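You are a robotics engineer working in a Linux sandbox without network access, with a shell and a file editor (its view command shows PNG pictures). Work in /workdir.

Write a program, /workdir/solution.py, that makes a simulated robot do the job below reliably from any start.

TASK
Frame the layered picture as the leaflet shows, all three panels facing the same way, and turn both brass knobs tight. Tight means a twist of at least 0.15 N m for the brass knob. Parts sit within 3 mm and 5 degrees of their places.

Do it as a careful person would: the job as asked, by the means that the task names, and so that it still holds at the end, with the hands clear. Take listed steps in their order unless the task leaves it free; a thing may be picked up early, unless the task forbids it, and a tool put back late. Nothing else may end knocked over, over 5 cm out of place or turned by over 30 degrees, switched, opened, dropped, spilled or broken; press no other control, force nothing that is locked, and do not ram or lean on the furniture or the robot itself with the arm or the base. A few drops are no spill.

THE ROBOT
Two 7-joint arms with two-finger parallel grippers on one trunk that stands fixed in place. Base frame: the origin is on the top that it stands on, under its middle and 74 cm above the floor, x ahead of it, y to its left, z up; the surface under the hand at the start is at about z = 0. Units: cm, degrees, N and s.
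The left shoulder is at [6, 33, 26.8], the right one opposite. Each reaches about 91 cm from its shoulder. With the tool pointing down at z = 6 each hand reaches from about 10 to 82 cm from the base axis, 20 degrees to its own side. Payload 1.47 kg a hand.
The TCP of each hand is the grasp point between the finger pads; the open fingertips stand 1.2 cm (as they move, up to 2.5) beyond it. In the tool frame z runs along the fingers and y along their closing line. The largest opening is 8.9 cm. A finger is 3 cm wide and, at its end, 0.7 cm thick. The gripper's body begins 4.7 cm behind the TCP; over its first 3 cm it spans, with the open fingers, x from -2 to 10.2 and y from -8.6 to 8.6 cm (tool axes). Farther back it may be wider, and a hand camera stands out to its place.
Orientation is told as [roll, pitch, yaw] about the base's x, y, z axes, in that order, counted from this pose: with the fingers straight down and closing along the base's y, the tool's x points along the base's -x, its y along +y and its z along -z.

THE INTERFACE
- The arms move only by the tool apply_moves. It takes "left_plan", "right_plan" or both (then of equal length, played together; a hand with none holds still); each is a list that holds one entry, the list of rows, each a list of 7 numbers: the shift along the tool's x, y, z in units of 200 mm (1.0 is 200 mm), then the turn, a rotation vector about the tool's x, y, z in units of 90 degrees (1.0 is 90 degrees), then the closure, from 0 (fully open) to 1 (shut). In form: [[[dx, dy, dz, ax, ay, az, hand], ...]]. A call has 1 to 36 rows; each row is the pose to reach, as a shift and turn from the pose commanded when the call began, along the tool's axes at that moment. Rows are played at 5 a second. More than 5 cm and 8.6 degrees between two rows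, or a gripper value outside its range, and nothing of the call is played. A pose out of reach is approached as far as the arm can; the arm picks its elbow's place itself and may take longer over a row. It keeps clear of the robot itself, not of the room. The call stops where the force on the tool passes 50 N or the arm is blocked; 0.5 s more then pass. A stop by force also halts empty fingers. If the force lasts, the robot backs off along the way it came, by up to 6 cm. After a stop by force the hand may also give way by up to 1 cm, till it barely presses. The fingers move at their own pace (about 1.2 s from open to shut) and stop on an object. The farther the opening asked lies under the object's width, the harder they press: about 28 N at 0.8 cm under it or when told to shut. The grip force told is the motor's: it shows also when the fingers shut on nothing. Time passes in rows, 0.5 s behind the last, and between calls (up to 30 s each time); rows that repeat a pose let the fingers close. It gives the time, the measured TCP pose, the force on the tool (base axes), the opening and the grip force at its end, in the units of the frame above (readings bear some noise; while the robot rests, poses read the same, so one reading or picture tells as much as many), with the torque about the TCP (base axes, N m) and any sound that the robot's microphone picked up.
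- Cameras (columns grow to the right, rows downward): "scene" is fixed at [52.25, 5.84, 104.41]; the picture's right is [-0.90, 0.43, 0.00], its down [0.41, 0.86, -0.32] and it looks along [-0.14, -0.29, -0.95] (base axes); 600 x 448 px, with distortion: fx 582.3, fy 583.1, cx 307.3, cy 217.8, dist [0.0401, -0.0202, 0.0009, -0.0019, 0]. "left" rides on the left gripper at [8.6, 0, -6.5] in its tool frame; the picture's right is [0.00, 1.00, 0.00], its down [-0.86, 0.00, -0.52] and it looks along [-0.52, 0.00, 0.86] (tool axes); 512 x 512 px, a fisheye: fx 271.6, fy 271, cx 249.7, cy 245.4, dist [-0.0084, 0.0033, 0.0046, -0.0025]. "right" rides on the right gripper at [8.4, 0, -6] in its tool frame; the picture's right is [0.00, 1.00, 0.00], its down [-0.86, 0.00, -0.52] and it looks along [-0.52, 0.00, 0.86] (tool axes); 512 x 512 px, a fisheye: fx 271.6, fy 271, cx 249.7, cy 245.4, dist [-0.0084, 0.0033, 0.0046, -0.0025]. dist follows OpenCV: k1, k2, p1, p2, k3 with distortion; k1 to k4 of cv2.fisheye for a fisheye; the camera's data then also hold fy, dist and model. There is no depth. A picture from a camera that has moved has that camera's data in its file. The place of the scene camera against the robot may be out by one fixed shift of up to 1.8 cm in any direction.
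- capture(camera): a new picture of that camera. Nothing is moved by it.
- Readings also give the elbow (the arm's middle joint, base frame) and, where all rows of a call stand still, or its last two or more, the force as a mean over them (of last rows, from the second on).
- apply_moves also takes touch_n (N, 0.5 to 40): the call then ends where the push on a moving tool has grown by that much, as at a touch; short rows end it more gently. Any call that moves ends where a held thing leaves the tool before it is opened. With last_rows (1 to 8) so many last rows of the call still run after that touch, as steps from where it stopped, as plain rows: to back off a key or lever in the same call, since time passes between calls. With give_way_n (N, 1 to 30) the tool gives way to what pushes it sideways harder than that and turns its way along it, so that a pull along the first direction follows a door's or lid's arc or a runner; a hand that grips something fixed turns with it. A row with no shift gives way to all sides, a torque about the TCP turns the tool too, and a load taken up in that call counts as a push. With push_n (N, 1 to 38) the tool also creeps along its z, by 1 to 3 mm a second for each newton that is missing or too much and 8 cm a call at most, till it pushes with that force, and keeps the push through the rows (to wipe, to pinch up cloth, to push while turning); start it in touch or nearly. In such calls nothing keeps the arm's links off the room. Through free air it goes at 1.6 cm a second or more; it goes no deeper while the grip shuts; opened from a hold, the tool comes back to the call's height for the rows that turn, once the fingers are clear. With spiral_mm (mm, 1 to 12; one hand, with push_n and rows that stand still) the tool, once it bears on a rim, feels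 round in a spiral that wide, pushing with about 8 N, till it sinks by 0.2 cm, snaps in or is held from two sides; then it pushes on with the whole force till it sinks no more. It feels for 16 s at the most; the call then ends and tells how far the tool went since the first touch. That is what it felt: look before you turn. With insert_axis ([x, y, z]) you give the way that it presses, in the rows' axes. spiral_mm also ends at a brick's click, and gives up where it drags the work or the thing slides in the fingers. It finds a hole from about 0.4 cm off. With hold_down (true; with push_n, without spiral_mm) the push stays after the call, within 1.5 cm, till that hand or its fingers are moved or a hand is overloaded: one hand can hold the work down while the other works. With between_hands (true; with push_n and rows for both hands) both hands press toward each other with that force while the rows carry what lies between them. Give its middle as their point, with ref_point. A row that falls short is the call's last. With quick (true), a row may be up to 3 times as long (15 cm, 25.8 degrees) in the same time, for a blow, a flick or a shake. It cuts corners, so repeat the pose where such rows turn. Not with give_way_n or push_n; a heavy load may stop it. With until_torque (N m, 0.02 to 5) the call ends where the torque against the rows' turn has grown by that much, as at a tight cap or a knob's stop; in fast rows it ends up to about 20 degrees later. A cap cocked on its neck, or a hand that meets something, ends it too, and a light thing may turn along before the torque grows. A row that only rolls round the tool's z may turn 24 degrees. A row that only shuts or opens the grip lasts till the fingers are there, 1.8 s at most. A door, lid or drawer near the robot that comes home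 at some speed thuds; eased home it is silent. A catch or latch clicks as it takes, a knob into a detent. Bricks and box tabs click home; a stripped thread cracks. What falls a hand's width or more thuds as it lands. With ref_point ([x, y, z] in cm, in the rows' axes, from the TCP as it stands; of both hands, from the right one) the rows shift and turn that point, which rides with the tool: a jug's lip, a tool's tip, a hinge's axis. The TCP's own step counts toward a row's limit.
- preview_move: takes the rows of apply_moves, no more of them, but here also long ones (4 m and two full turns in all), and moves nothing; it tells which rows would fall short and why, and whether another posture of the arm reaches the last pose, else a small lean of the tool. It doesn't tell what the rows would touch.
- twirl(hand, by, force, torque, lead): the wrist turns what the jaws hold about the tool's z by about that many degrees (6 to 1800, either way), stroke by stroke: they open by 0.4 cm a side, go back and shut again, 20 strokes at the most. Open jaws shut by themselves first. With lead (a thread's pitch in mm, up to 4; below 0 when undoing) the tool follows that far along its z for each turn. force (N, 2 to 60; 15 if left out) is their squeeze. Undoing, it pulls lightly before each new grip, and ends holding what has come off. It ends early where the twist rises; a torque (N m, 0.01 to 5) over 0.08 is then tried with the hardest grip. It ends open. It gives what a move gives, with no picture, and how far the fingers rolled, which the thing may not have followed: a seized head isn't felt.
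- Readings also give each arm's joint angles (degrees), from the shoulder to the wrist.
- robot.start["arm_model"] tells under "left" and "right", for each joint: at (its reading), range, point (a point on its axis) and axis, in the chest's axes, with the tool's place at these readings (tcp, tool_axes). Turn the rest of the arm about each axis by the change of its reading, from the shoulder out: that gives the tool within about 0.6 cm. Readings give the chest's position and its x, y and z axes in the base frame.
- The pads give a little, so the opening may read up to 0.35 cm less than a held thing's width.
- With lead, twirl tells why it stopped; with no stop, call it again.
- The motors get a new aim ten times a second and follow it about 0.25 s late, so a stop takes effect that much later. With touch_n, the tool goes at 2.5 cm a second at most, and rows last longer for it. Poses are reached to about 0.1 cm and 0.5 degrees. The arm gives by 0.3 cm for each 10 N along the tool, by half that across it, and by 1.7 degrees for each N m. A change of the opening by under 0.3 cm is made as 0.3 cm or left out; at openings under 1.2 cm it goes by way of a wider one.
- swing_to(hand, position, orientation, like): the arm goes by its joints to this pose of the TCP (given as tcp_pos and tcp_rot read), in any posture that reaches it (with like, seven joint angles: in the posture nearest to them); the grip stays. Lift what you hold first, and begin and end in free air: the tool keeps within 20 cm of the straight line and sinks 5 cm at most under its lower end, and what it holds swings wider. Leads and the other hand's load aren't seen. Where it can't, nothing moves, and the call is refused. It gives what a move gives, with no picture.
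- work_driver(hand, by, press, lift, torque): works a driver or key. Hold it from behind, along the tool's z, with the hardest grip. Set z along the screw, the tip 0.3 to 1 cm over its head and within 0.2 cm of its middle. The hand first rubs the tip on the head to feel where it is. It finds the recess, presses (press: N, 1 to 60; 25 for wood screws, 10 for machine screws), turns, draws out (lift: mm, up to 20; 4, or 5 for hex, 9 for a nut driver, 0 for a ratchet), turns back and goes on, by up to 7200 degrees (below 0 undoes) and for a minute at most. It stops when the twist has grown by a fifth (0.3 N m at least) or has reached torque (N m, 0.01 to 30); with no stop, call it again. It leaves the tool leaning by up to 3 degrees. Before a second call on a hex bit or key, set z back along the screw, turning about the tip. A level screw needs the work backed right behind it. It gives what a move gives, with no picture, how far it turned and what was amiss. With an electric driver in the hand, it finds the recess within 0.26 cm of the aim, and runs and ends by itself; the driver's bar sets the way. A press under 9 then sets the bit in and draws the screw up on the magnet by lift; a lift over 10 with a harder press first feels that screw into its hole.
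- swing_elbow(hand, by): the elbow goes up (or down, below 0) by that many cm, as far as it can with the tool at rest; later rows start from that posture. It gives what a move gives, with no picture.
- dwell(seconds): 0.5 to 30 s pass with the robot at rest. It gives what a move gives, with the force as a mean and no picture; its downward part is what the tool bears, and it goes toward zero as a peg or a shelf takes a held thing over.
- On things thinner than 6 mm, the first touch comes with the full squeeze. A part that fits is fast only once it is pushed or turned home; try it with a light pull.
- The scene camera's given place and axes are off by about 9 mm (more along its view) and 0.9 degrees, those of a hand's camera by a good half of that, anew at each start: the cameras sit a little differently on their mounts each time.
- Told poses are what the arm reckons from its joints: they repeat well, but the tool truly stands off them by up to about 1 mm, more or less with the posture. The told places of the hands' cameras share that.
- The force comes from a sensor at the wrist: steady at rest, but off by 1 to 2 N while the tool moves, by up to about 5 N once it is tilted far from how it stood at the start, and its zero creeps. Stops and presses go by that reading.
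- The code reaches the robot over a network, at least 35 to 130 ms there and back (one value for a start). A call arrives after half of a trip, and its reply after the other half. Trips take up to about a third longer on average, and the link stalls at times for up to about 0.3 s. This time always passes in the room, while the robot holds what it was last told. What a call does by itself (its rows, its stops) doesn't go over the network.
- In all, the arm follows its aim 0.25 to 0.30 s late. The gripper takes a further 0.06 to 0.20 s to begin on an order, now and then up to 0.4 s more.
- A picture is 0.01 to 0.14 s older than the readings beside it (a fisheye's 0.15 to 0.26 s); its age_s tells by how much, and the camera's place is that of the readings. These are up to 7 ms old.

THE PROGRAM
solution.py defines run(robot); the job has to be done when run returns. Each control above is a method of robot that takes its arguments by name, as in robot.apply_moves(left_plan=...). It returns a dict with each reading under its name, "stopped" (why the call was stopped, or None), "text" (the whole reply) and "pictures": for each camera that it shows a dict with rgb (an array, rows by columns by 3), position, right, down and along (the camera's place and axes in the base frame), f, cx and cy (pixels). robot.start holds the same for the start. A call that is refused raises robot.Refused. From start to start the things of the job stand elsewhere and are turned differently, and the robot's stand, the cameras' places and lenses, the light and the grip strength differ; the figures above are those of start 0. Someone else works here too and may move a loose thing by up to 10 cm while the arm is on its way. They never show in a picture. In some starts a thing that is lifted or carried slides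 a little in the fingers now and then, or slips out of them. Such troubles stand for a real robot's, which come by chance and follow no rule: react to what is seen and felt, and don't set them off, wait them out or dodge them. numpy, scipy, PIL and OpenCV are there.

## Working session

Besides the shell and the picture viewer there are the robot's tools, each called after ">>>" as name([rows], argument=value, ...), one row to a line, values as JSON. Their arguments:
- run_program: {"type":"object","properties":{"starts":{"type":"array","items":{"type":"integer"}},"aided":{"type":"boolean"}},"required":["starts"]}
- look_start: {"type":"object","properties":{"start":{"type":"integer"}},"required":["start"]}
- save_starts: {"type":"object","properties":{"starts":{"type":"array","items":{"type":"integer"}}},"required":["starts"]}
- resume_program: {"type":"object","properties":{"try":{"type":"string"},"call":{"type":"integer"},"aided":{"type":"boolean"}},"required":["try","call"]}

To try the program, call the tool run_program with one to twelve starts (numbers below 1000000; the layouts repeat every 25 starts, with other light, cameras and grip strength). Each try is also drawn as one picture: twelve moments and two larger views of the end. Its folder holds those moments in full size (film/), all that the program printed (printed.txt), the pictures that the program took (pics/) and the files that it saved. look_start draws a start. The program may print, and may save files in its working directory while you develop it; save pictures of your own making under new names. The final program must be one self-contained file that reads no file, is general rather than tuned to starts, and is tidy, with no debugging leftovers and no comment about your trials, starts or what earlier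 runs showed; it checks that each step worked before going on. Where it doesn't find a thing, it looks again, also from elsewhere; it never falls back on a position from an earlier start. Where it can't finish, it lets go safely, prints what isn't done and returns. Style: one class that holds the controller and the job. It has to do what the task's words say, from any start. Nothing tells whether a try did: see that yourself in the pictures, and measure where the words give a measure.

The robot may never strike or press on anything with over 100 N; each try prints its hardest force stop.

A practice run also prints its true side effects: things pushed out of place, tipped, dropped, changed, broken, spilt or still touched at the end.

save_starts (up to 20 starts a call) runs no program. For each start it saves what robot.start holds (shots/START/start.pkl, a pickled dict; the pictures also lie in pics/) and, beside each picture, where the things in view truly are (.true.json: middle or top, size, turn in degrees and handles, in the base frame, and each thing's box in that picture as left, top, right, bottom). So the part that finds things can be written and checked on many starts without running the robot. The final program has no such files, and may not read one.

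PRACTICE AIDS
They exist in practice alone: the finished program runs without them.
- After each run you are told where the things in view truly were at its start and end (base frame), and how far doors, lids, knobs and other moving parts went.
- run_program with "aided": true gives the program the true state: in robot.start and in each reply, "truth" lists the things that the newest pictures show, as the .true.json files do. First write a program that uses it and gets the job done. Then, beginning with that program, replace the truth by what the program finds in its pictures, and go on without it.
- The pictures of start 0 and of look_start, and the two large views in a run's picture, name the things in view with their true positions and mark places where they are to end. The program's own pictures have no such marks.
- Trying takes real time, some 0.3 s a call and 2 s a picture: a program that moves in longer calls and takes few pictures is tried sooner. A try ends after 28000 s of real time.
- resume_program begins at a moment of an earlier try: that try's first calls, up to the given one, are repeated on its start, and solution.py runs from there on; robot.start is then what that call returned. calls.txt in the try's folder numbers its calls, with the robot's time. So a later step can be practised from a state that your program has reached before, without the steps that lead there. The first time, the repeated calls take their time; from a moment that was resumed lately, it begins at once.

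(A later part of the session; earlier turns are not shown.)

```bash
cd /workdir && cat src/3_vision.py
```

```text
    # ------------------------------------------------------------ seeing

    def snap(self, hand):
        """A picture from the hand's camera, taken once the arm has come to rest."""
        self.note(self.robot.dwell(seconds=0.5))
        return self.make_view(hand, self.robot.capture(camera=hand)['pictures'][hand])

    def make_view(self, hand, picture):
        if hand not in self.mount:
            axes = Rotation.from_matrix(np.column_stack([picture[name] for name in ('right', 'down', 'along')]))
            self.mount[hand] = inverse(self.tool(hand)) @ make_pose(picture['position'], axes.as_matrix())
        gripper = place_boxes(self.tool(hand), grown(gripper_boxes(self.width(hand))[:10], 0.12))
        robot = np.vstack([gripper, grown(TRUNK, 0.5), column_boxes(hand), self.arm_solid(OTHER[hand]),
                           arm_boxes(hand, self.joints(hand))])
        rows, columns = np.indices(picture['rgb'].shape[:2])
        inside = np.hypot(columns - picture['cx'], rows - picture['cy']) < 1.05 * picture['f']
        inside = cv2.erode(inside.astype(np.uint8), np.ones((9, 9)), borderValue=0)
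        return Record(hand=hand, lens=picture, tool=self.tool(hand), robot=robot, inside=inside,
                      light=None, materials=None)

    def camera(self, view):
        return view.tool @ self.mount[view.hand]

    def nearest_views(self, views, point, count):
        """Those of the views that show the point best, the very best last."""
        def cost(view):
            camera = self.camera(view)
            screens = np.vstack([view.robot] + [solid_of(t) for t in self.all_of('leaflet')])
            unseen = (not sample(view.inside, project(view.lens, camera, point[None]))[0]
                      or hidden(point[None], camera[:3, 3], screens)[0])
            return np.linalg.norm(camera[:3, 3] - point) + 1000 * unseen + 25 * (view.hand not in self.calibrated)
        return sorted(views, key=cost, reverse=True)[-count:]

    def look_round(self, points, distance, ignore=(), hands=HANDS, spin=0.0):
        """Gives one view of the points after the other, from different sides. With spin, the hand
        is also turned differently for each."""
        middle, options = points.mean(0), []
        for hand in sorted(hands, key=lambda hand: hand in self.parked):
            tools = np.array([
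                flat_pose(*middle, yaw) @ TOOL_DOWN @ turn('y', lean)
                @ shift(*(-distance * scale * unit(np.array([x, y, 1])) - self.mount[hand][:3, 3]))
                for yaw in range(0, 360, 30) for lean in (-20, 0, 20) for x in (0.1, -0.5) for y in (-0.5, 0, 0.5)
                for scale in (1, 1.35)])
            costs, postures = self.postures(hand, [tools], self.hand_solid(hand), self.obstacles(hand), 3)
            eyes, screens = (tools @ self.mount[hand])[:, :3, 3], self.obstacles(hand, ignore)
            for k in np.nonzero(costs < np.inf)[0]:
                unseen = hidden(points, eyes[k], np.vstack([screens, column_boxes(hand)]))
                costs[k] += 4 * unseen.mean() + 2 * (np.linalg.norm(eyes[k] - middle) / distance - 1)
            options.append((np.sort(costs)[30], hand, tools, eyes, costs, postures))
            if options[-1][0] < 1.5:
                break
        _, hand, tools, eyes, costs, postures = min(options, key=lambda option: option[0])
        if len(hands) > 1:
            self.calibrate(hand)
        while costs.min() < np.inf:
            k = np.argmin(costs + np.linalg.norm(postures - self.joints(hand), axis=1) / 200)
            self.travel(hand, postures[k])
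            yield self.snap(hand)
            costs += 2 * ramp(angle_between(eyes - middle, eyes[k] - middle), 60, 5)
            costs += spin * ramp(angle_between(tools[:, :3, 0], tools[k, :3, 0]), 150, 0)
        raise RuntimeError('there is no place to look from')

    def find_edges(self, thing, view, camera, reach, screens):
        """Looks for the thing's edges within `reach` pixels of where its pose puts them."""
        shape = SHAPES[thing.kind]
        eye = place(inverse(thing.pose), camera[:3, 3])
        rows = np.vstack([shape.edges] + round_edges(thing.kind, eye))
        sight = unit(eye - rows[:, :3])
        first, second = np.sum(rows[:, 6:9] * sight, 1) > 0, np.sum(rows[:, 9:12] * sight, 1) > 0
        crease = first & second
        contrast = np.where(crease, rows[:, 13], rows[:, 12]).astype(int)
        inward = -rows[:, 9:12] - rows[:, 6:9] * ~crease[:, None]
        across = unit(np.cross(sight, rows[:, 3:6]))
        across *= np.where(np.sum(across * inward, 1) < 0, -1, 1)[:, None]
        points = place(thing.pose, rows[:, :3])
        across, along = across @ thing.pose[:3, :3].T, rows[:, 3:6] @ thing.pose[:3, :3].T
        pixel, ahead, inner = project(view.lens, camera, np.stack(
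            [points, points + 0.01 * along, points + 0.01 * across]))
        seen = (first | second) & (contrast != NONE) & (sample(view.inside, pixel) > 0)
        if thing.kind != 'knob':
            screens = np.vstack([screens, grown(solid_of(thing), -0.03)])
        if seen.any():
            seen[seen] = ~hidden(points[seen], camera[:3, 3], np.vstack([screens, view.robot]))
        if not seen.any():
            return None
        pixel, contrast, tangent = pixel[seen], contrast[seen], (ahead - pixel)[seen] * 100
        weight = np.minimum(np.linalg.norm(tangent, axis=1), 16) * rows[seen, 14] / 10
        tangent = unit(tangent)
        normal = tangent[:, ::-1] * (1, -1)
        scale = np.sum((inner[seen] - pixel) * normal, 1) * 100
        normal *= np.sign(scale)[:, None]

        if view.light is None:
            view.light = cv2.GaussianBlur((view.lens['rgb'] / np.float32(255)) ** np.float32(2.2), (0, 0), 0.7)
        steps = np.arange(-np.ceil(reach) - 2, np.ceil(reach) + 2.1, 0.5)
        line = pixel[:, None] + steps[:, None] * normal[:, None]
        profile = sum(sample(view.light, line + k * tangent[:, None], cv2.INTER_CUBIC) for k in (-1.5, 0, 1.5)) / 3
        slope = np.linalg.norm(profile[:, 4:-2] - profile[:, 2:-4], axis=2)
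        tone = np.log(np.maximum(profile, 0) + 0.004) / 2.2
        jump, steps = tone[:, 7:-1] - tone[:, 1:-7], steps[4:-4]
        jump = np.where((contrast == ANY)[:, None], 0.7 * np.linalg.norm(jump, axis=2),
                        np.maximum(np.sum(jump * CONTRAST[contrast][:, None], 2), 0))
        before, here, after = slope[:, :-2], slope[:, 1:-1], slope[:, 2:]
        strength = jump ** 2 / (jump ** 2 + 0.12 ** 2) * ((here >= before) & (here > after))
        best = np.arange(len(pixel)), (strength * np.exp(-(steps / reach) ** 2)).argmax(1)
        bend = np.minimum(before[best] - 2 * here[best] + after[best], -1e-9)
        offset = steps[best[1]] + np.clip(0.25 * (before[best] - after[best]) / bend, -0.25, 0.25)
        return Record(points=points[seen], gain=across[seen] * np.abs(scale)[:, None], offset=offset,
                      strength=strength[best], weight=weight, faint=(crease[seen] & (contrast == ANY)))

    def fit(self, thing, views, reaches=(8, 5, 3, 2, 1.5), slack=LOOSE, calibrate=()):
        """Moves the thing with all that sits in it, and the mounts of the cameras to calibrate, till
        its edges lie on those in the views. Each view but the last may be a little off as a whole,
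        as the arm's readings are.

        Gives the weight of the edges in sight (seen), the share of them that was met (match), and
        the weight of those met less a part of those missed (evidence).
        """
        members = self.family(thing)
        screens = [grown(np.vstack([boxes()] + [solid_of(t) for t in self.others([member])]), -0.08)
                   for member in members]
        pivot = (self.tool(thing.hand) @ shift(z=1.5) if thing.hand else
                 thing.pose if slack is SLOTTED else shift(*middle_of(thing)))
        tools = [view.tool for view in views]
        errors = [(0.4, 0.4) if view.hand not in {*self.calibrated, *calibrate} else
                  (0.001, 0.001) if view is views[-1] and not calibrate else (0.045, 0.07) for view in views]
        spread = np.r_[slack, (1, 1, 1, 0.7, 0.7, 0.7) * len(calibrate), np.repeat(errors, 3)]
        moved = np.zeros(len(spread))
        for reach in reaches:
            normal, right, tally = np.diag(spread ** -2.0), -moved / spread ** 2, np.zeros(3)
            for (member, screen), (k, view) in itertools.product(zip(members, screens), enumerate(views)):
                camera = tools[k] @ self.mount[view.hand]
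                edges = self.find_edges(member, view, camera, reach, screen)
                if edges is None:
                    continue
                blocks = {0: (pivot, 1), 1 + len(calibrate) + k: (tools[k], -1)}
                if view.hand in calibrate:
                    blocks[1 + calibrate.index(view.hand)] = (camera, -1)
                columns = np.concatenate([6 * block + np.arange(6) for block in blocks])
                slopes = np.hstack([sign * part @ frame[:3, :3] for frame, sign in blocks.values() for part in (
                    edges.gain, np.radians(np.cross(edges.points - frame[:3, 3], edges.gain)))])
                weight = edges.weight * edges.strength / (max(0.4, reach / 2.5) ** 2 + edges.offset ** 2)
                normal[np.ix_(columns, columns)] += slopes.T @ (slopes * weight[:, None])
                right[columns] += slopes.T @ (weight * edges.offset)
                met, plain = edges.strength * np.exp(-(edges.offset / 1.2) ** 2), edges.weight * ~edges.faint
                tally += plain.sum(), plain @ met, edges.weight @ (met - np.where(edges.faint, 0.15, 0.35))
            change = np.linalg.solve(normal, right)
            moved += change
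            steps = iter(change.reshape(-1, 6))
            self.relocate(thing, pivot @ twist(next(steps)) @ inverse(pivot) @ thing.pose)
            for hand in calibrate:
                self.mount[hand] = self.mount[hand] @ twist(next(steps))
            tools = [tool @ twist(next(steps)) for tool in tools]
        return Record(seen=tally[0], match=tally[1] / (tally[0] + 1), evidence=tally[2], pose=thing.pose)

    def best_fit(self, thing, poses, views, *settings):
        """Fits the thing from each of the poses and keeps the fit with most evidence. Its lead tells
        how far it is ahead of the next."""
        fits = []
        for pose in poses:
            self.relocate(thing, pose)
            fits.append(self.fit(thing, views, *settings))
        fits.sort(key=lambda fit: -fit.evidence)
        fits[0].lead = fits[0].evidence - fits[min(1, len(fits) - 1)].evidence
        self.relocate(thing, fits[0].pose)
        return fits[0]

    def refresh(self, thing, view):
        """Corrects a thing's pose by one new view. False if the view shows that it isn't there."""
        slack, before = GRIPPED if thing.hand else FLAT, thing.pose
        near = self.best_fit(thing, [before], [view], (3, 2, 1.5), np.minimum(slack, KNOWN))
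        far = self.best_fit(thing, [before], [view], (16, 11, 7, 5, 3, 2, 1.5), slack)
        fit = far if far.match > max(near.match + 0.08, 0.45) else near
        self.relocate(thing, fit.pose)
        if thing.hand:
            thing.hold = inverse(view.tool) @ thing.pose
        return fit.seen < 6 or fit.match > 0.4

    def plan_map(self, views, names, height, screens=()):
        """For each cell of the grid at this height, the share of the views that show these materials."""
        points = np.dstack([GRID, np.full(GRID.shape[:2], height, np.float32)])
        shown, total = np.zeros((2,) + GRID.shape[:2], np.float32)
        for view in views:
            camera, usable = self.camera(view), view.inside.copy()
            for box in corners(np.vstack([view.robot, *screens])):
                outline = project(view.lens, camera, ((box[:, None] + box) / 2).reshape(-1, 3))
                if sample(view.inside, outline).any():
                    cv2.fillConvexPoly(usable, cv2.convexHull(outline.astype(np.int32)), 0)
            pixels = project(view.lens, camera, points)
            weight = sample(usable, pixels) * (2500 / np.sum((points - np.float32(camera[:3, 3])) ** 2, -1)) ** 1.5
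            shown += weight * sample(self.material(view, names), pixels) / 255
            total += weight
        return shown / (total + 0.05)

    def material(self, view, names):
        if view.materials is None:
            view.materials = materials(view.lens['rgb'])
        return np.max([view.materials[name] for name in names], axis=0)

    def footprint(self, solid, margin):
        """The grid's cells that lie under the boxes."""
        mask = np.zeros(GRID.shape[:2], np.uint8)
        for box in corners(grown(solid, margin)):
            cells = np.round((box[:, :2] - GRID[0, 0]) / CELL).astype(np.int32)
            cv2.fillConvexPoly(mask, cv2.convexHull(cells), 1)
        return mask > 0

    def open_map(self, views, names, height, without=()):
        """A plan map of the table that leaves out the leaflet's drawings and the known things of some kinds."""
        plan = self.plan_map(views, names, height, [grown(solid_of(t)[:2], 0.7) for t in self.all_of('leaflet')])
        for thing in self.all_of(*without):
            plan[self.footprint(solid_of(thing), 0.4)] *= 0.3
        return plan * self.table

    # ------------------------------------------------------------ finding the things

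    def find(self, kind, views):
        """Looks in the views for one more thing of this kind, and adds it to the known ones."""
        propose, reaches, slack, least = {
            'leaflet': (self.leaflet_poses, (20, 14, 10, 6, 4, 3, 2), FLAT, 0.25),
            'plinth': (self.plinth_poses, (12, 8, 5, 3, 2, 1.5), FLAT, 0.4),
            'rack': (self.rack_poses, (12, 8, 5, 3, 2, 1.5), FLAT, 0.25),
            'board': (self.board_poses, (12, 8, 5, 3, 2, 1.5), FLAT, 0.2),
            'rail': (self.rail_poses, (8, 5, 3, 2, 1.5), LOOSE, 0.45),
            'post': (self.post_poses, (10, 7, 5, 3, 2, 1.5), LOOSE, 0.4),
            'knob': (self.knob_poses, (8, 5, 3, 2, 1.5), LOOSE, 0.35),
        }.get(kind, (self.panel_poses, (5, 3, 2, 1.5), SLOTTED, 0.35))
        fits = []
        for poses in propose(views, kind):
            thing = new_thing(kind, poses[0])
            fit = self.best_fit(thing, poses, self.nearest_views(views, middle_of(thing), 6), reaches, slack)
            if all(np.linalg.norm(middle_of(thing) - middle_of(twin)) > 1.8 for twin in self.all_of(kind)):
                fits.append(fit)
        fits = [fit for fit in fits if fit.match > least]
        if not fits:
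            return None
        self.things.append(new_thing(kind, max(fits, key=lambda fit: fit.evidence / (fit.seen + 20)).pose))
        return self.things[-1]

    def leaflet_poses(self, views, _):
        layers = []
        for height in (5, 13, 22):
            filled = ramp(self.plan_map(views, ['table', 'floor', 'wood'], height), 0.3, 0.1)
            filled *= ramp(self.plan_map(views, ['pale'], height), 0.15, 0.4)
            y = -9.9 + height * np.tan(np.radians(30))
            layers.append((filled, [(0.33, 0, y + 1, 40, 2), (-0.2, 0, y - 4, 40, 3),
                                    (-0.06, 25, y, 4, 2), (-0.06, -25, y, 4, 2)]))
        return [[flat_pose(x, y, 0, yaw)] for x, y, yaw in best_matches(layers, range(0, 360, 6), 0, 3, 2, 6)]

    def plinth_poses(self, views, _):
        layers = [(self.open_map(views, ['pale'], PLINTH_TOP), framed(25, 8.5))]
        return [[flat_pose(x, y, 0, yaw)] for x, y, yaw in best_matches(layers, range(0, 180, 6), 0.2, 2, 2)]

    def rack_poses(self, views, _):
        layers = [(self.open_map(views, ['wood', *PANELS], 1.5), framed(21.5, 16, 2, 1.0)),
                  (self.open_map(views, ['meadow', 'sky'], 6), [(1, 0, 0, 20, 14)])]
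        return [[flat_pose(x, y, 0, yaw + k) for k in (0, 90)]
                for x, y, yaw in best_matches(layers, range(0, 180, 6), 0.2, 4, 2, 6)]

    def board_poses(self, views, _):
        plan = self.open_map(views, ['wood', 'brass'], 0.8, ['rack']) + 0.5 * self.open_map(views, ['black'], 2)
        return [[flat_pose(x, y, 0, yaw + k) for k in (0, 90, 180, 270)]
                for x, y, yaw in best_matches([(plan, framed(25, 22, 2, 1.0))], range(0, 180, 6), 0.2, 2, 2)]

    def rail_poses(self, views, _):
        layers = [(self.open_map(views, ['black'], 2, ['rack']), framed(22.6, 4.6))]
        return [[flat_pose(x, y, z, yaw) for z in (1.2, 2.4)]
                for x, y, yaw in best_matches(layers, range(0, 180, 4), 0.35, 3)]

    def post_poses(self, views, _):
        known = ['rail', 'post']
        upright = np.min([self.open_map(views, ['black'], z, known) for z in (5, 9, 13)], axis=0)
        for x, y, _ in best_matches([(upright, [(1, 0, 0, 2, 2), (-0.5, 0, 0, 10, 10)])], [0], 0.25, 4):
            yield [flat_pose(x, y, 2.1, yaw) @ shift(-0.2) for yaw in range(0, 180, 30)]
        lying = self.open_map(views, ['black'], 2.5, known)
        for x, y, yaw in best_matches([(lying, framed(12.5, 4.6))], range(0, 180, 6), 0.3, 3):
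            yield [flat_pose(x, y, z, yaw + k) @ turn('y', -90) @ shift(-0.2, 0, -POST_HEIGHT / 2)
                   for k in (0, 180) for z in (1.5, 3.3)]

    def knob_poses(self, views, _):
        layers = [(self.open_map(views, ['brass'], 1.8, ['knob']), [(1, 0, 0, 2, 2), (-0.5, 0, 0, 6, 6)])]
        return [[pose_along((x, y, 1.7), axis, X) for axis in (Z, X, -X, Y, -Y)]
                for x, y, _ in best_matches(layers, [0], 0.2, 4)]

    def panel_poses(self, views, _):
        return [[rack.pose @ slot] for rack in self.all_of('rack') for slot in self.free_slots(rack)]

    def free_slots(self, rack):
        """The poses that a panel can have in the rack's empty slots."""
        taken = [(inverse(rack.pose) @ panel.pose)[:3, 3] for panel in self.all_of(*PANELS)]
        slots = [flat_pose(0, k * RACK_PITCH, RACK_FLOOR, yaw) for k in (-1, 0, 1) for yaw in (0, 180)]
        return [slot for slot in slots if all(np.linalg.norm(slot[:3, 3] - point) > 2 for point in taken)]

    def find_table(self, views, leaflet):
        """Finds the table's strip and its bare parts. The wall rises along the edge behind the leaflet."""
        self.bare = self.open_map(views, ['table'], 0) > 0.5
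        backs = (leaflet.pose @ turn('z', np.arange(-45, 45)))[:, :3, 1]
        depths = np.arange(-150, 150)
        profiles = np.array([np.histogram(GRID[self.bare] @ back[:2], depths)[0] for back in backs], np.float32)
        profiles = cv2.blur(profiles, (5, 1))
        best = np.sum((profiles[:, 6:] - profiles[:, :-6]) ** 2, 1).argmax()
        front, rear = depths[np.nonzero(profiles[best] > 0.25 * profiles[best].max())[0][[0, -1]]]
        depth = GRID @ backs[best, :2]
        self.wall = place_boxes(pose_along((0, 0, 0), Z, backs[best]), boxes(rear, rear + 50, -200, 200, 0, 200))
        reach = np.min([np.linalg.norm(GRID - SHOULDER[hand][:2], axis=-1) for hand in HANDS], 0)
        self.table = (depth > front - 4) & (depth < rear) & (reach < 92) & (reach > 6)
        self.bare &= self.table
```

```bash
cd /workdir && cat src/4_job.py src/5_skills.py dev/debug.py
```

```text
    # ------------------------------------------------------------ the survey

    def survey(self):
        """Looks the table over from high up and finds the things on it."""
        for hand in ('left', 'right'):
            self.move(hand, shift(z=42 - self.tool(hand)[2, 3]) @ self.tool(hand))
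        views = []
        for hand, *stop in SURVEY:
            tools = self.ready_pose(hand, *stop)[None]
            self.swing(hand, self.postures(hand, [tools], self.hand_solid(hand), TRUNK, 0)[1][0])
            views.append(self.snap(hand))
        self.map_table(views)

    def map_table(self, views):
        leaflet = self.find('leaflet', views)
        if leaflet is None:
            raise RuntimeError('the leaflet was not found')
        self.find_table(views, leaflet)
        plinth = self.find('plinth', views)
        if plinth is None:
            raise RuntimeError('the plinth was not found')
        self.fit(plinth, views, (10, 6, 4, 3, 2, 1.5), FLAT, HANDS)
        self.calibrated = {'right'}
        for kind in ('rack', 'sky', 'hills', 'meadow', 'board', 'rail', 'post', 'post', 'knob', 'knob'):
            self.find(kind, views)
        self.calibrated = set()

    def calibrate(self, hand):
        """Finds how the hand's camera sits on its mount, from views of the plinth."""
        if hand not in self.calibrated:
            plinth, = self.all_of('plinth')
            looks = self.look_round(corners(solid_of(plinth))[0, 1::2], 22, [plinth], [hand], 2.0)
            self.fit(plinth, list(itertools.islice(looks, 4)), (10, 6, 4, 3, 2, 1.5), FLAT, (hand,))
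            self.calibrated.add(hand)

    # ------------------------------------------------------------ places

    def goals(self, kind):
        """The places in the frame that are open to a part of this kind."""
        plinth, = self.all_of('plinth')
        top = PLINTH_TOP + POST_HEIGHT
        if kind == 'rail':
            poses = [flat_pose(0, 0, top + RAIL_HEIGHT / 2, yaw) for yaw in (0, 180)]
            return [new_spot(plinth, poses, STUD_TOP - POST_HEIGHT, final=True)]
        if kind in PANELS:
            groove = shift(0, (PANELS.index(kind) - 1) * GROOVE_PITCH, PLINTH_TOP)
            spots = [new_spot(plinth, [turn('z', yaw) @ groove], POST_HEIGHT, (0, 1, 2, 4), True) for yaw in (0, 180)]
            return [spot for spot in spots if all(apart(spot_pose(spot, spot.poses[0]), panel.pose)[1] < 90
                                                  for panel in self.all_of(*PANELS) if panel.done)]
        if kind == 'post':
            spots = [new_spot(plinth, [turn('z', yaw) @ shift(-SOCKET, 0, PLINTH_TOP)], TENON, final=True)
                     for yaw in (0, 180)]
        else:
            spots = [new_spot(plinth, shift(x, 0, top + RAIL_HEIGHT - KNOB_BASE) @ SPINS, 1.0, final=True)
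                     for x in (SOCKET, -SOCKET)]
        return [spot for spot in spots if all(apart(spot_pose(spot, spot.poses[0]), twin.pose)[0] > 5
                                              for twin in self.all_of(kind) if twin.done)]

    def rests(self, thing):
        """The places where a part may be put down to be grasped anew."""
        if thing.kind in PANELS:
            return [new_spot(rack, [slot], RACK_TOP - RACK_FLOOR)
                    for rack in self.all_of('rack') for slot in self.free_slots(rack)]
        places = [flat_pose(x, y, 0, yaw) for x, y in self.bare_places(thing) for yaw in range(0, 360, 45)]
        if thing.kind == 'rail':
            return [new_spot(None, [pose @ shift(z=RAIL_HEIGHT / 2)]) for pose in places]
        if thing.kind == 'knob':
            drops = (0, 0.25, 0.5)
            return [new_spot(None, pose @ shift(z=-KNOB_BASE) @ SPINS, drops=drops) for pose in places[::8]] + [
                new_spot(None, pose @ shift(z=1.28) @ turn('y', 90) @ SPINS[::6], drops=drops) for pose in places]
        return [new_spot(goal.base, [goal.poses[0] @ turn('z', 180)], TENON) for goal in self.goals('post')] + [
            new_spot(None, [pose @ shift(z=1) @ turn('y', side) @ shift(-0.2, 0, -POST_HEIGHT / 2)])
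            for pose in places for side in (90, -90)]

    def bare_places(self, thing):
        """Places on the bare table, near the plinth, with room for the thing and the hand."""
        bare = self.bare & ~self.footprint(np.vstack([TRUNK] + [solid_of(t) for t in self.others([thing])]), 0)
        room = cv2.distanceTransform(bare.astype(np.uint8), cv2.DIST_L2, 5) * CELL
        needed = np.linalg.norm(corners(solid_of(thing)) - middle_of(thing), axis=-1).max()
        reach = np.min([np.abs(np.linalg.norm(GRID - SHOULDER[hand][:2], axis=-1) - 45) for hand in HANDS], 0)
        away = np.linalg.norm(GRID - self.all_of('plinth')[0].pose[:2, 3], axis=-1)
        score = np.where(room > needed, np.minimum(room, needed + 8) - np.maximum(reach - 15, 0) - away / 10, -np.inf)
        places = []
        while len(places) < 2 and score.max() > -np.inf:
            places.append(GRID[np.unravel_index(score.argmax(), score.shape)].astype(float))
            score[np.linalg.norm(GRID - places[-1], axis=-1) < 15] = -np.inf
        return places

    def source(self, thing):
        """The place where the thing is now."""
        if thing.kind == 'knob':
            thing.pose = pose_along(thing.pose[:3, 3], thing.pose[:3, 2], Z)
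            return new_spot(thing, SPINS)
        if thing.kind in PANELS:
            spot = new_spot(thing, turn('x', np.array([0, -3, 3, -6, 6, -8, 8])), RACK_TOP - RACK_FLOOR)
            spot.costs = [0, 0.3, 0.3, 0.8, 0.8, 1.2, 1.2]
            return spot
        return new_spot(thing, [np.eye(4)], TENON if thing.kind == 'post' and thing.pose[2, 2] > 0.9 else 0)

    # ------------------------------------------------------------ handling a part

    def examine(self, thing):
        """Looks at a part from close by and fits its pose. False if it isn't there."""
        points = corners(solid_of(thing)).reshape(-1, 3)
        points = points[points[:, 2] >= np.median(points[:, 2])]
        looks = self.look_round(points, 15 if thing.kind == 'knob' else 19, [thing])
        views = [next(looks)]
        while True:
            views.append(next(looks))
            fit = self.best_fit(thing, self.lookalikes(thing), views, (10, 7, 5, 3, 2, 1.5))
            sure = self.face(thing, views) > 1 if thing.kind in PANELS else thing.kind != 'post' or fit.lead > 4
            if fit.match < 0.45 or sure or len(views) == 4:
                break
        if thing.kind == 'knob' and thing.pose[2, 2] > 0.985:
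            self.best_fit(thing, [shift(*thing.pose[:3, 3])], views, (3, 2, 1.5), (1, 1, 1, 0.01, 0.01, 0.01))
        return fit.match >= 0.45

    @staticmethod
    def lookalikes(thing):
        """The poses that a distant view may have taken for each other."""
        if thing.kind == 'post':
            return [thing.pose, thing.pose @ flat_pose(0.4, 0, 0, 180)]
        if thing.kind == 'knob':
            axes = [Z, -Z] + [pose[:3, 0] for pose in SPINS[::2]]
            return [thing.pose] + [pose_along(thing.pose[:3, 3], axis, X) for axis in axes]
        return [thing.pose]

    def face(self, panel, views):
        """Turns the panel's pose round if its paint is seen on the other side. Gives how sure that is."""
        xs = np.linspace(-8, 8, 17)
        points, vote = place(panel.pose, np.column_stack([xs, 0 * xs, panel_top(panel.kind, xs) - 1.6])), 0.0
        for view in views:
            camera = self.camera(view)
            pixels, sight = project(view.lens, camera, points), camera[:3, 3] - points
            screens = np.vstack([view.robot] + [solid_of(thing) for thing in self.others([panel])])
            seen = (sample(view.inside, pixels) > 0) & ~hidden(points, camera[:3, 3], grown(screens, 0.2))
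            facing = -unit(sight) @ panel.pose[:3, 1]
            weight = seen * np.sign(facing) * ramp(np.abs(facing), 0.15, 0.5) * 20 / np.linalg.norm(sight, axis=1)
            vote += weight @ (sample(self.material(view, [panel.kind]), pixels) / 255 - 0.3)
        if vote < -0.5:
            panel.pose = panel.pose @ turn('z', 180)
        return abs(vote)

    def pick(self, thing, way):
        hand, grasp = way.hand, way.grasp
        self.calibrate(hand)
        self.grip(hand, grasp.opening)
        self.travel(hand, way.joints)
        if not self.refresh(thing, self.snap(hand)):
            raise RuntimeError(f'the {thing.kind} is no longer where it was')
        pose = spot_pose(way.spot, way.pose)
        tool = pose @ grasp.pose
        risen, away = way_out(tool, way.spot.depth)
        entry = np.eye(4)
        if thing.kind in PANELS:
            entry = shift(*(0.7 * (thing.pose @ grasp.pose - tool) @ (0, 0, 1.5, 1))[:3])
        self.move(hand, entry @ away)
        if not self.glide(hand, entry @ risen, entry @ tool, pace=0.5, touch_n=5):
            self.glide(hand, away)
            raise RuntimeError(f'the fingers met something on their way to the {thing.kind}')
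        if thing.kind in PANELS:
            self.glide(hand, tool)
        self.grip(hand, 0)
        if abs(self.width(hand) - grasp.width + 0.15) > 0.5:
            self.grip(hand, min(self.width(hand) + 1.4, FULL_OPENING))
            self.glide(hand, risen, away)
            raise RuntimeError(f'the {thing.kind} was not grasped')
        thing.hand, thing.grasp, thing.base = hand, grasp, None
        thing.hold = inverse(self.tool(hand)) @ pose
        self.move(hand, risen, pace=0.5, touch_n=12)
        self.move(hand, away, pace=2)

    def line_up(self, thing, way):
        """Brings the held thing over its place, by what the camera shows of both. Gives the tool's
        pose for that place."""
        self.travel(way.hand, way.joints)
        for _ in range(2):
            view = self.snap(way.hand)
            if not self.refresh(thing, view):
                raise RuntimeError(f'the {thing.kind} is not in the fingers as it was')
            if way.spot.base and not self.refresh(way.spot.base, view):
                raise RuntimeError(f'the {way.spot.base.kind} is no longer where it was')
            tool = spot_pose(way.spot, way.pose) @ inverse(thing.hold)
            self.move(way.hand, way_out(tool, way.spot.depth)[0], pace=1.5)
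        return tool

    def put(self, thing, way):
        hand, spot = way.hand, way.spot
        tool = self.line_up(thing, way)
        if thing.kind == 'knob' and spot.final:
            return self.screw_on(thing, hand, tool)
        if spot.depth:
            tool = self.feel_in(hand, tool, spot)
        self.glide(hand, shift(z=0.5) @ tool, pace=0.5, touch_n=8)
        self.glide(hand, shift(z=-0.3) @ tool, pace=0.15, touch_n=4)
        self.let_go(thing)
        self.move(hand, *way_out(self.tool(hand), spot.depth))

    def let_go(self, thing):
        hand, thing.hand = thing.hand, None
        self.grip(hand, thing.grasp.opening)

    def feel_in(self, hand, tool, spot):
        """Lowers the held thing till it has entered its seat; where it lands on the rim, it is
        tried again a little aside. Gives the tool's pose for the place that was found."""
        for x, y in ((0, 0), (1, 0), (-1, 0), (0, 1), (0, -1), (2, 0), (-2, 0), (1, 1), (-1, -1), (1, -1), (-1, 1)):
            aim = shift(*(spot.base.pose[:3, :2] @ (0.09 * x, 0.15 * y))) @ tool
            self.glide(hand, shift(z=spot.depth + 0.3) @ aim, pace=0.3)
            if self.glide(hand, shift(z=spot.depth - 0.7) @ aim, pace=0.12, touch_n=3):
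                return aim
            self.glide(hand, shift(z=spot.depth + 0.3) @ aim)
        raise RuntimeError('the part does not go into its place')

    def screw_on(self, knob, hand, tool):
        self.glide(hand, shift(z=-0.3) @ tool, pace=0.12, touch_n=3)
        knob.hand = None
        for _ in range(2):
            self.note(self.robot.twirl(hand=hand, by=1800, force=15, torque=0.25, lead=1.0))
        self.closure[hand] = -1
        self.grip(hand, 5)
        self.move(hand, shift(z=6) @ self.tool(hand))

    # ------------------------------------------------------------ the job

    def is_home(self, thing):
        for goal in self.goals(thing.kind):
            for pose in goal.poses:
                distance, angle = apart(spot_pose(goal, pose), thing.pose)
                if distance < 0.3 and (angle < 4 or thing.kind == 'knob'):
                    return True
        return False

    def install(self, kind):
        thing = min((t for t in self.all_of(kind) if not t.done), key=lambda t: t.pose[2, 2])
        for _ in range(4):
            if not self.examine(thing):
                raise RuntimeError(f'the {kind} is not there')
            if self.is_home(thing):
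                thing.done, thing.base = True, self.all_of('plinth')[0]
                return
            transfer = self.plan(thing, self.source(thing), self.goals(kind), self.rests(thing), 1)
            if transfer is None:
                raise RuntimeError(f'no way to take the {kind} to its place')
            self.pick(thing, transfer.pick)
            self.put(thing, transfer.put)

    def run(self):
        if not self.things:
            self.survey()
        for kind in ('post', 'post', *PANELS, 'rail', 'knob', 'knob')[sum(t.done for t in self.things):]:
            self.install(kind)


def run(robot):
    PictureFramer(robot).run()


# ======================= DEV ONLY =======================
import pickle, time, traceback, os
np.set_printoptions(precision=2, suppress=True, linewidth=200)
RESUME = None
LOG = []
def log(*a):
    with open('log.txt', 'a') as f: print(*a, file=f)
class Spy:
    def __init__(s, robot): s.r = robot; s.start = robot.start; s.Refused = robot.Refused; s.n = RESUME[1] if RESUME else 0; s.truth = {}; s.pics = 0
    def __getattr__(s, name):
        def call(**k):
            s.n += 1
            try: r = getattr(s.r, name)(**k)
            except s.r.Refused as e:
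                log(f'   #{s.n} {name} REFUSED {str(e)[:300]}', np.round(k.get('like', [])), np.round(k.get('position', []))); raise
            if 'truth' in r: s.truth = r['truth']
            h = k.get('hand') or next((x[:-5] for x in k if x.endswith('_plan')), None)
            if name == 'capture': s.pics += 1
            if h and name != 'preview_move':
                o = {a: b for a, b in k.items() if not a.endswith('_plan') and a not in ('hand', 'position', 'orientation', 'like')}
                dev = np.abs(np.array(r[h + '_joint angles']) - k['like']).max() if 'like' in k else 0
                log(f"   #{s.n} t{r['time_s']:.0f} {name[:5]} {h[0]} {o or ''} p{np.array(r[h + '_tcp_pos'])} F{np.round(r[h + '_wrist_force'], 1)} w{r[h + '_grip_width']}",
                    f"UNLIKE {np.round(k['like'])} {np.round(r[h + '_joint angles'])}" if dev > 12 else '', 'STOP ' + r['stopped'].replace('the force on the tool changed by as much as was asked','touch').split('; the commanded')[0][:200] if r['stopped'] else '',
                    *[f'{a}={b}' for a, b in r.items() if a not in s.start and a not in ('stopped', 'text', 'truth') and 'mean force' not in a and 'joints allow' not in a and not a.startswith('stopped')])
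                if name == 'twirl' or 'spiral_mm' in k: log('      ', [l for l in r['text'].split('\n') if not l.startswith(('left_', 'right_', 'chest', 'time'))], r[h + '_wrist_torque'])
            return r
        return call
class Dev(PictureFramer):
    def err(s, t):
        c = [u for u in s.robot.truth if t.kind in u['name'].split()[-1:] + u['name'].split()[:1]]
        if not c: return ''
        u = min(c, key=lambda u: np.linalg.norm(middle_of(t) - u['centre']))
        return f"err{middle_of(t) - u['centre']} tilt {angle_between(t.pose[:3, 2], Z):.1f}/{u['tilt']}"
    def state(s): return {k: v for k, v in s.__dict__.items() if k != 'robot'}
    def snap(s, hand):
        v = super().snap(hand); os.makedirs('st', exist_ok=True)
        pickle.dump((s.state(), v), open(f'st/v{s.robot.n}.pkl', 'wb')); return v
    def refresh(s, t, view):
        b = t.pose; ok = super().refresh(t, view); a = t.pose
        f = s.fit(t, [view], (2,), (1e-4,) * 6)
        log(f'  #{s.robot.n} refresh {t.kind} {ok} m{f.match:.2f} seen{f.seen:.0f}', step_between(b, a), s.err(t)); return ok
    def best_fit(s, *a, **k):
        s.last_fit = super().best_fit(*a, **k); return s.last_fit
    def examine(s, t):
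        ok = super().examine(t); f = s.last_fit
        log(f' #{s.robot.n} examine {t.kind} {ok} m{f.match:.2f} lead{f.lead:.1f}', middle_of(t), s.err(t)); return ok
    def pick(s, t, w):
        log(f' #{s.robot.n} pick {t.kind} {w.hand} cost{w.cost:.1f} lean{angle_between((spot_pose(w.spot, w.pose) @ w.grasp.pose)[:3, 2], -Z):.0f}', w.joints.round(), 'grasp', w.grasp.pose[:3, 3], w.grasp.pose[:3, 2]); return super().pick(t, w)
    def put(s, t, w):
        pickle.dump((s.state(), t, w), open(f'st/p{s.robot.n}.pkl', 'wb'))
        log(f' #{s.robot.n} put {t.kind} final={w.spot.final} cost{w.cost:.1f} lean{angle_between((spot_pose(w.spot, w.pose) @ w.grasp.pose)[:3, 2], -Z):.0f}', w.joints.round()); return super().put(t, w)
    def calibrate(s, h):
        if h not in s.calibrated: super().calibrate(h); log(' calibrated', h, s.mount[h][:3, 3], s.err(s.all_of('plinth')[0]))
    def install(s, kind):
        os.makedirs('st', exist_ok=True); pickle.dump(s.state(), open(f'st/s{s.robot.n}.pkl', 'wb'))
        log(f"#{s.robot.n} INSTALL {kind} t{s.reading['time_s']:.0f}"); return super().install(kind)
def run(robot):
    F = Dev(Spy(robot)); t0 = time.time(); os.makedirs('st', exist_ok=True)
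    try:
        if RESUME:
            d = f'/workdir/runs/{RESUME[0]}/st/'
            if os.path.exists(d + f's{RESUME[1]}.pkl'): F.__dict__.update(pickle.load(open(d + f's{RESUME[1]}.pkl', 'rb')))
            else:
                st, t, w = pickle.load(open(d + f'p{RESUME[1]}.pkl', 'rb')); F.__dict__.update(st)
                if 'experiment' in globals(): return experiment(F, t, w)
                F.put(t, w)
        F.run()
    except Exception: log(traceback.format_exc()); print(traceback.format_exc().splitlines()[-1])
    print('done', sum(t.done for t in F.things), 'calls', F.robot.n, 'pics', F.robot.pics, 'real', round(time.time() - t0), 'cpu', round(time.process_time()))
```

```bash
cd /workdir && cat t2.py dev/off.py show.py t.py tp.py dev/e1.py; ls runs | head -80; cat shots/7/pics/*scene.true.json | head -150
```

```text
exec(open('dev/off.py').read())
for run,ns in (('012',(147,151,156)),('009_start0',views('009_start0')[-2:]),('009_start16',views('009_start16')[-3:-1])):
    V=[load(run,n)[1] for n in ns];F=load(run,ns[0])[0]
    r,=F.all_of('rack')
    for p in F.all_of(*PANELS): p.base=r; F.face(p,V)
    print(F.fit(r,V,slack=FLAT).match,r.pose[:3,3],np.degrees(np.arctan2(r.pose[1,0],r.pose[0,0])))
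    for p in F.all_of(*PANELS):
        slot=min((r.pose@flat_pose(0,k*5.25,1,y) for k in(-1,0,1) for y in(0,180)),key=lambda s:sum(apart(s,p.pose)))
        f=F.best_fit(p,slot@turn('x',np.array([0,-3,3])),V,(4,3,2,1.5),SLOTTED);print(p.kind,round(f.match,2),step_between(slot,p.pose),round(F.face(p,V),1),end=' loose ')
        f=F.fit(p,V,(3,2,1.5));print(round(f.match,2),step_between(slot,p.pose))
import sys,glob,pickle,time,os
sys.path.insert(0,'/workdir')
import numpy as np,cv2
from mont import mont
np.set_printoptions(precision=2,suppress=True,linewidth=170)
open('/tmp/sol.py','w').write(''.join(open(f).read() for f in sorted(glob.glob('/workdir/src/[1-9]*.py'))))
exec(compile(open('/tmp/sol.py').read(),'/tmp/sol.py','exec'))
class Dummy:
    start={}
def overlay(F,view,things=None,scale=2,size=None,gamma=.7):
    cam=F.camera(view);things=things or F.things
    c=np.array([256,200.]) if size is None else project(view.lens,cam,middle_of(things[0])[None])[0].clip(60,450)
    size=size or (int(512*scale),int(400*scale))
    M=np.array([[scale,0,size[0]/2-scale*c[0]],[0,scale,size[1]/2-scale*c[1]]],float)
    im=cv2.warpAffine((255*(view.lens['rgb'][:,:,::-1]/255.)**gamma).astype(np.uint8),M,size,flags=cv2.INTER_CUBIC)
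    for t in things:
        e=F.find_edges(t,view,cam,2,grown(np.vstack([boxes()]+[solid_of(u) for u in F.things if u is not t]),-.08))
        if e is None: continue
        for p,o,s in zip(project(view.lens,cam,e.points)@M[:,:2].T+M[:,2],e.offset,e.strength):
            cv2.circle(im,tuple(np.round(p).astype(int)),1,(0,255,0) if abs(o)<1 and s>.4 else (0,0,255),-1)
    return im
def survey(d):
    F=PictureFramer(Dummy);V=[]
    for r in pickle.load(open(d+'/log.pkl','rb')):
        (h,c),=r['pictures'].items();F.reading=r['reading']
        V.append(F.make_view(h,c))
    return F,V
def load(run,n):
    st,v=pickle.load(open(glob.glob(f'/workdir/runs/{run}*/st/v{n}.pkl')[0],'rb'));F=PictureFramer(Dummy);F.__dict__.update(st);return F,v
def views(run): return sorted(int(os.path.basename(f)[1:-4]) for f in glob.glob(f'/workdir/runs/{run}*/st/v*.pkl'))
exec(open('dev/off.py').read())
# show.py run kind scale n...
run,kind,scale=sys.argv[1:4];out=[];ns=[int(a) for a in sys.argv[4:]] or views(run)
for n in ns:
    F,v=load(run,n);th=F.all_of(*kind.split(','))
    th.sort(key=lambda t:np.linalg.norm(middle_of(t)-v.tool[:3,3]))
    out.append(overlay(F,v,th or None,float(scale),(460,400) if th else None))
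mont(out,'v/a.png',3 if th or float(scale)<1.1 else 2,1,[str(n) for n in ns])
exec(open('dev/off.py').read())
from tab import things
for d in sorted(glob.glob('runs/008*'))[:int(sys.argv[1])]:
    F,V=survey(d);th=things(int(d[-3:])%25);s=d[-3:];t00=time.time()
    F.map_table(V);F.calibrated={'right'}
    for t in F.things:
        e,u=min(((np.linalg.norm(middle_of(t)-u['centre']),u) for u in th if t.kind in u['name'].split()[-1:]+u['name'].split()[:1]),default=(-1,None),key=lambda a:a[0])
        m=F.fit(t,F.nearest_views(V,middle_of(t),5),(2,1.5)).match
        s+=f' {t.kind[:2]} {e:.1f}/{m*100:.0f}'
        if t.kind in PANELS and u and t.pose[:3,0]@turn('z',u['yaw'])[:3,0]<0: s+='FLIP'
    print(s,len(F.things),f'{time.time()-t00:.0f}s',F.wall[0,:2].round(),round(np.linalg.norm(F.wall[0,:2])-25))
    pickle.dump(F,open(f'/tmp/F{int(d[-3:])%25}.pkl','wb'))
exec(open('dev/off.py').read())
from tab import things
def world(n,flip=0):
    fam='A' if n in (0,1,6,7,13,18,20,21,23) else 'B'
    F=pickle.load(open(f'/tmp/F{n}.pkl' if os.path.exists(f'/tmp/F{n}.pkl') else '/tmp/F1.pkl' if fam=='A' else '/tmp/F4.pkl','rb'));F.calibrated={'right'};F.parked={'left'}
    if os.path.exists(f'/tmp/F{n}.pkl'): return F
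    old=F.things;F.things=[]
    for u in things(n):
        k=u['name'].split()[-1];k=u['name'].split()[0] if k=='panel' else k
        R=turn('z',u['yaw'])
        if k=='post' and u['tilt']>45: R=R@turn('y',90 if flip else -90)
        if k=='knob': R=R@turn('y',u['tilt'])
        t=new_thing(k,R);t.pose=shift(*(np.array(u['centre'])-middle_of(t)))@R;F.things.append(t)
    F.things+=[t for t in old if not F.all_of(t.kind)]
    return F
def show(w):
    T=spot_pose(w.spot,w.pose)@w.grasp.pose
    return f'{w.cost:.1f}/{angle_between(T[:3,2],-Z):.0f}d'
for n in map(int,sys.argv[1:]):
    F=world(n);s=f'{n}:';t0=time.time()
    for t in sorted(F.all_of('post'),key=lambda t:t.pose[2,2])+[F.all_of(k)[0] for k in PANELS+('rail',)]+F.all_of('knob'):
        s+=f' {t.kind[:2]}'
        for _ in range(3):
            p=F.plan(t,F.source(t),F.goals(t.kind),F.rests(t),2 if t.kind=='knob' and t.pose[2,2]<-.3 else 1)
            if p is None: s+=' NONE';g=F.goals(t.kind)[0];t.pose=spot_pose(g,g.poses[0]);break
            s+=f"[{p.pick.hand[0]} {show(p.pick)} {show(p.put)}"+(f' drop{p.put.pose[2,3]-p.put.spot.poses[0][2,3]:.1f}' if p.put.pose[2,3]>p.put.spot.poses[0][2,3]+.01 else '')+']'
            t.pose=spot_pose(p.put.spot,p.put.spot.poses[0])
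            if p.put.spot.final: break
        t.done=True
    print(s,f'{time.time()-t0:.0f}s',flush=True)
def run(robot):
    F=PictureFramer(robot);h='right';F.closure[h]=1.0
    q0=F.joints(h);print(q0)
    goal=np.array([-20.,-33,-1,142,-50,23,0])
    P=link_poses(h,np.linspace(q0,goal,5))[3];pass
    def sw(q,like=True):
        tool=link_poses(h,q)[3];a=Rotation.from_matrix((tool@TOOL_DOWN)[:3,:3]).as_euler('xyz',degrees=True);t=F.reading['time_s'];t0=time.time()
        try: F.note(robot.swing_to(hand=h,position=tool[:3,3].tolist(),orientation=a.tolist(),**({'like':q.tolist()} if like else {})));print('ok',q.round(),tool[:3,3].round(),abs(F.joints(h)-q).max().round());return True
        except robot.Refused as e: print('REFUSED',q.round(),tool[:3,3].round())

    for f in (.2,.3,.4,.5,.6,.8,1): sw(q0+f*(goal-q0))
    sw(q0);q=q0.copy()
    for j in (5,4,6,0):
        q[j]=goal[j];sw(q)
    sw(goal)
    for q7 in (-40,-20,20,60): sw(np.r_[goal[:6],q7])
    sw(q0);F.grip(h,5);print('open');sw(goal);sw(q0)
002_start1
004_start0
005_start0
006_start15
006_start6
007_start13
008_start101
008_start102
008_start104
008_start106
008_start109
008_start113
008_start114
008_start116
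008_start118
008_start120
008_start123
008_start124
009_start0
009_start10
009_start16
009_start7
010_start16
011_start16
012_start7
{"time_s": 0.0, "things": [{"name": "picture plinth", "centre": [39.8, -24.7, 1.4], "size": [25.0, 8.5, 2.8], "yaw": 10.0, "tilt": 0, "foot_top_z": [0.0, 2.8], "box": [293, 190, 356, 282]}, {"name": "frame post", "centre": [16.6, 16.2, 1.8], "size": [2.0, 4.6, 16.6], "yaw": 82.0, "tilt": 90, "foot_top_z": [0.8, 2.8], "box": [423, 139, 474, 167]}, {"name": "frame post", "centre": [8.9, -9.0, 8.3], "size": [2.0, 4.6, 16.6], "yaw": 165.0, "tilt": 0, "foot_top_z": [0.0, 16.6], "box": [351, 100, 373, 148]}, {"name": "frame rail", "centre": [32.7, 4.9, 1.6], "size": [22.6, 4.6, 1.6], "yaw": 122.0, "tilt": 0, "foot_top_z": [0.8, 2.4], "box": [392, 173, 463, 229]}, {"name": "meadow panel", "centre": [63.3, -43.2, 3.7], "size": [18.1, 0.4, 5.4], "yaw": 104.0, "tilt": 0, "foot_top_z": [1.0, 6.4], "box": [207, 307, 293, 346]}, {"name": "hills panel", "centre": [68.4, -42.0, 5.4], "size": [18.1, 0.4, 8.8], "yaw": 104.0, "tilt": 0, "foot_top_z": [1.0, 9.8], "box": [211, 323, 301, 370]}, {"name": "sky panel", "centre": [58.3, -44.5, 7.2], "size": [18.1, 0.4, 12.4], "yaw": 104.0, "tilt": 0, "foot_top_z": [1.0, 13.4], "box": [194, 271, 285, 324]}, {"name": "brass knob", "centre": [24.3, -1.5, 2.0], "size": [2.6, 2.5, 2.4], "yaw": 76.0, "tilt": 0, "foot_top_z": [0.8, 3.3], "box": [391, 173, 402, 183]}, {"name": "brass knob", "centre": [25.6, 5.4, 2.0], "size": [2.6, 2.5, 2.4], "yaw": 27.0, "tilt": 0, "foot_top_z": [0.8, 3.3], "box": [417, 174, 427, 184]}, {"name": "leaflet", "centre": [35.6, -57.6, 13.3], "size": [42.0, 19.3, 26.5], "yaw": 135.0, "tilt": 0, "foot_top_z": [0.0, 26.5], "box": [52, 102, 275, 320]}, {"name": "moulding board", "centre": [22.9, 5.4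, 1.3], "size": [25.0, 22.0, 2.6], "yaw": 122.0, "tilt": 0, "foot_top_z": [0.0, 2.6], "box": [360, 134, 478, 223]}]}
```

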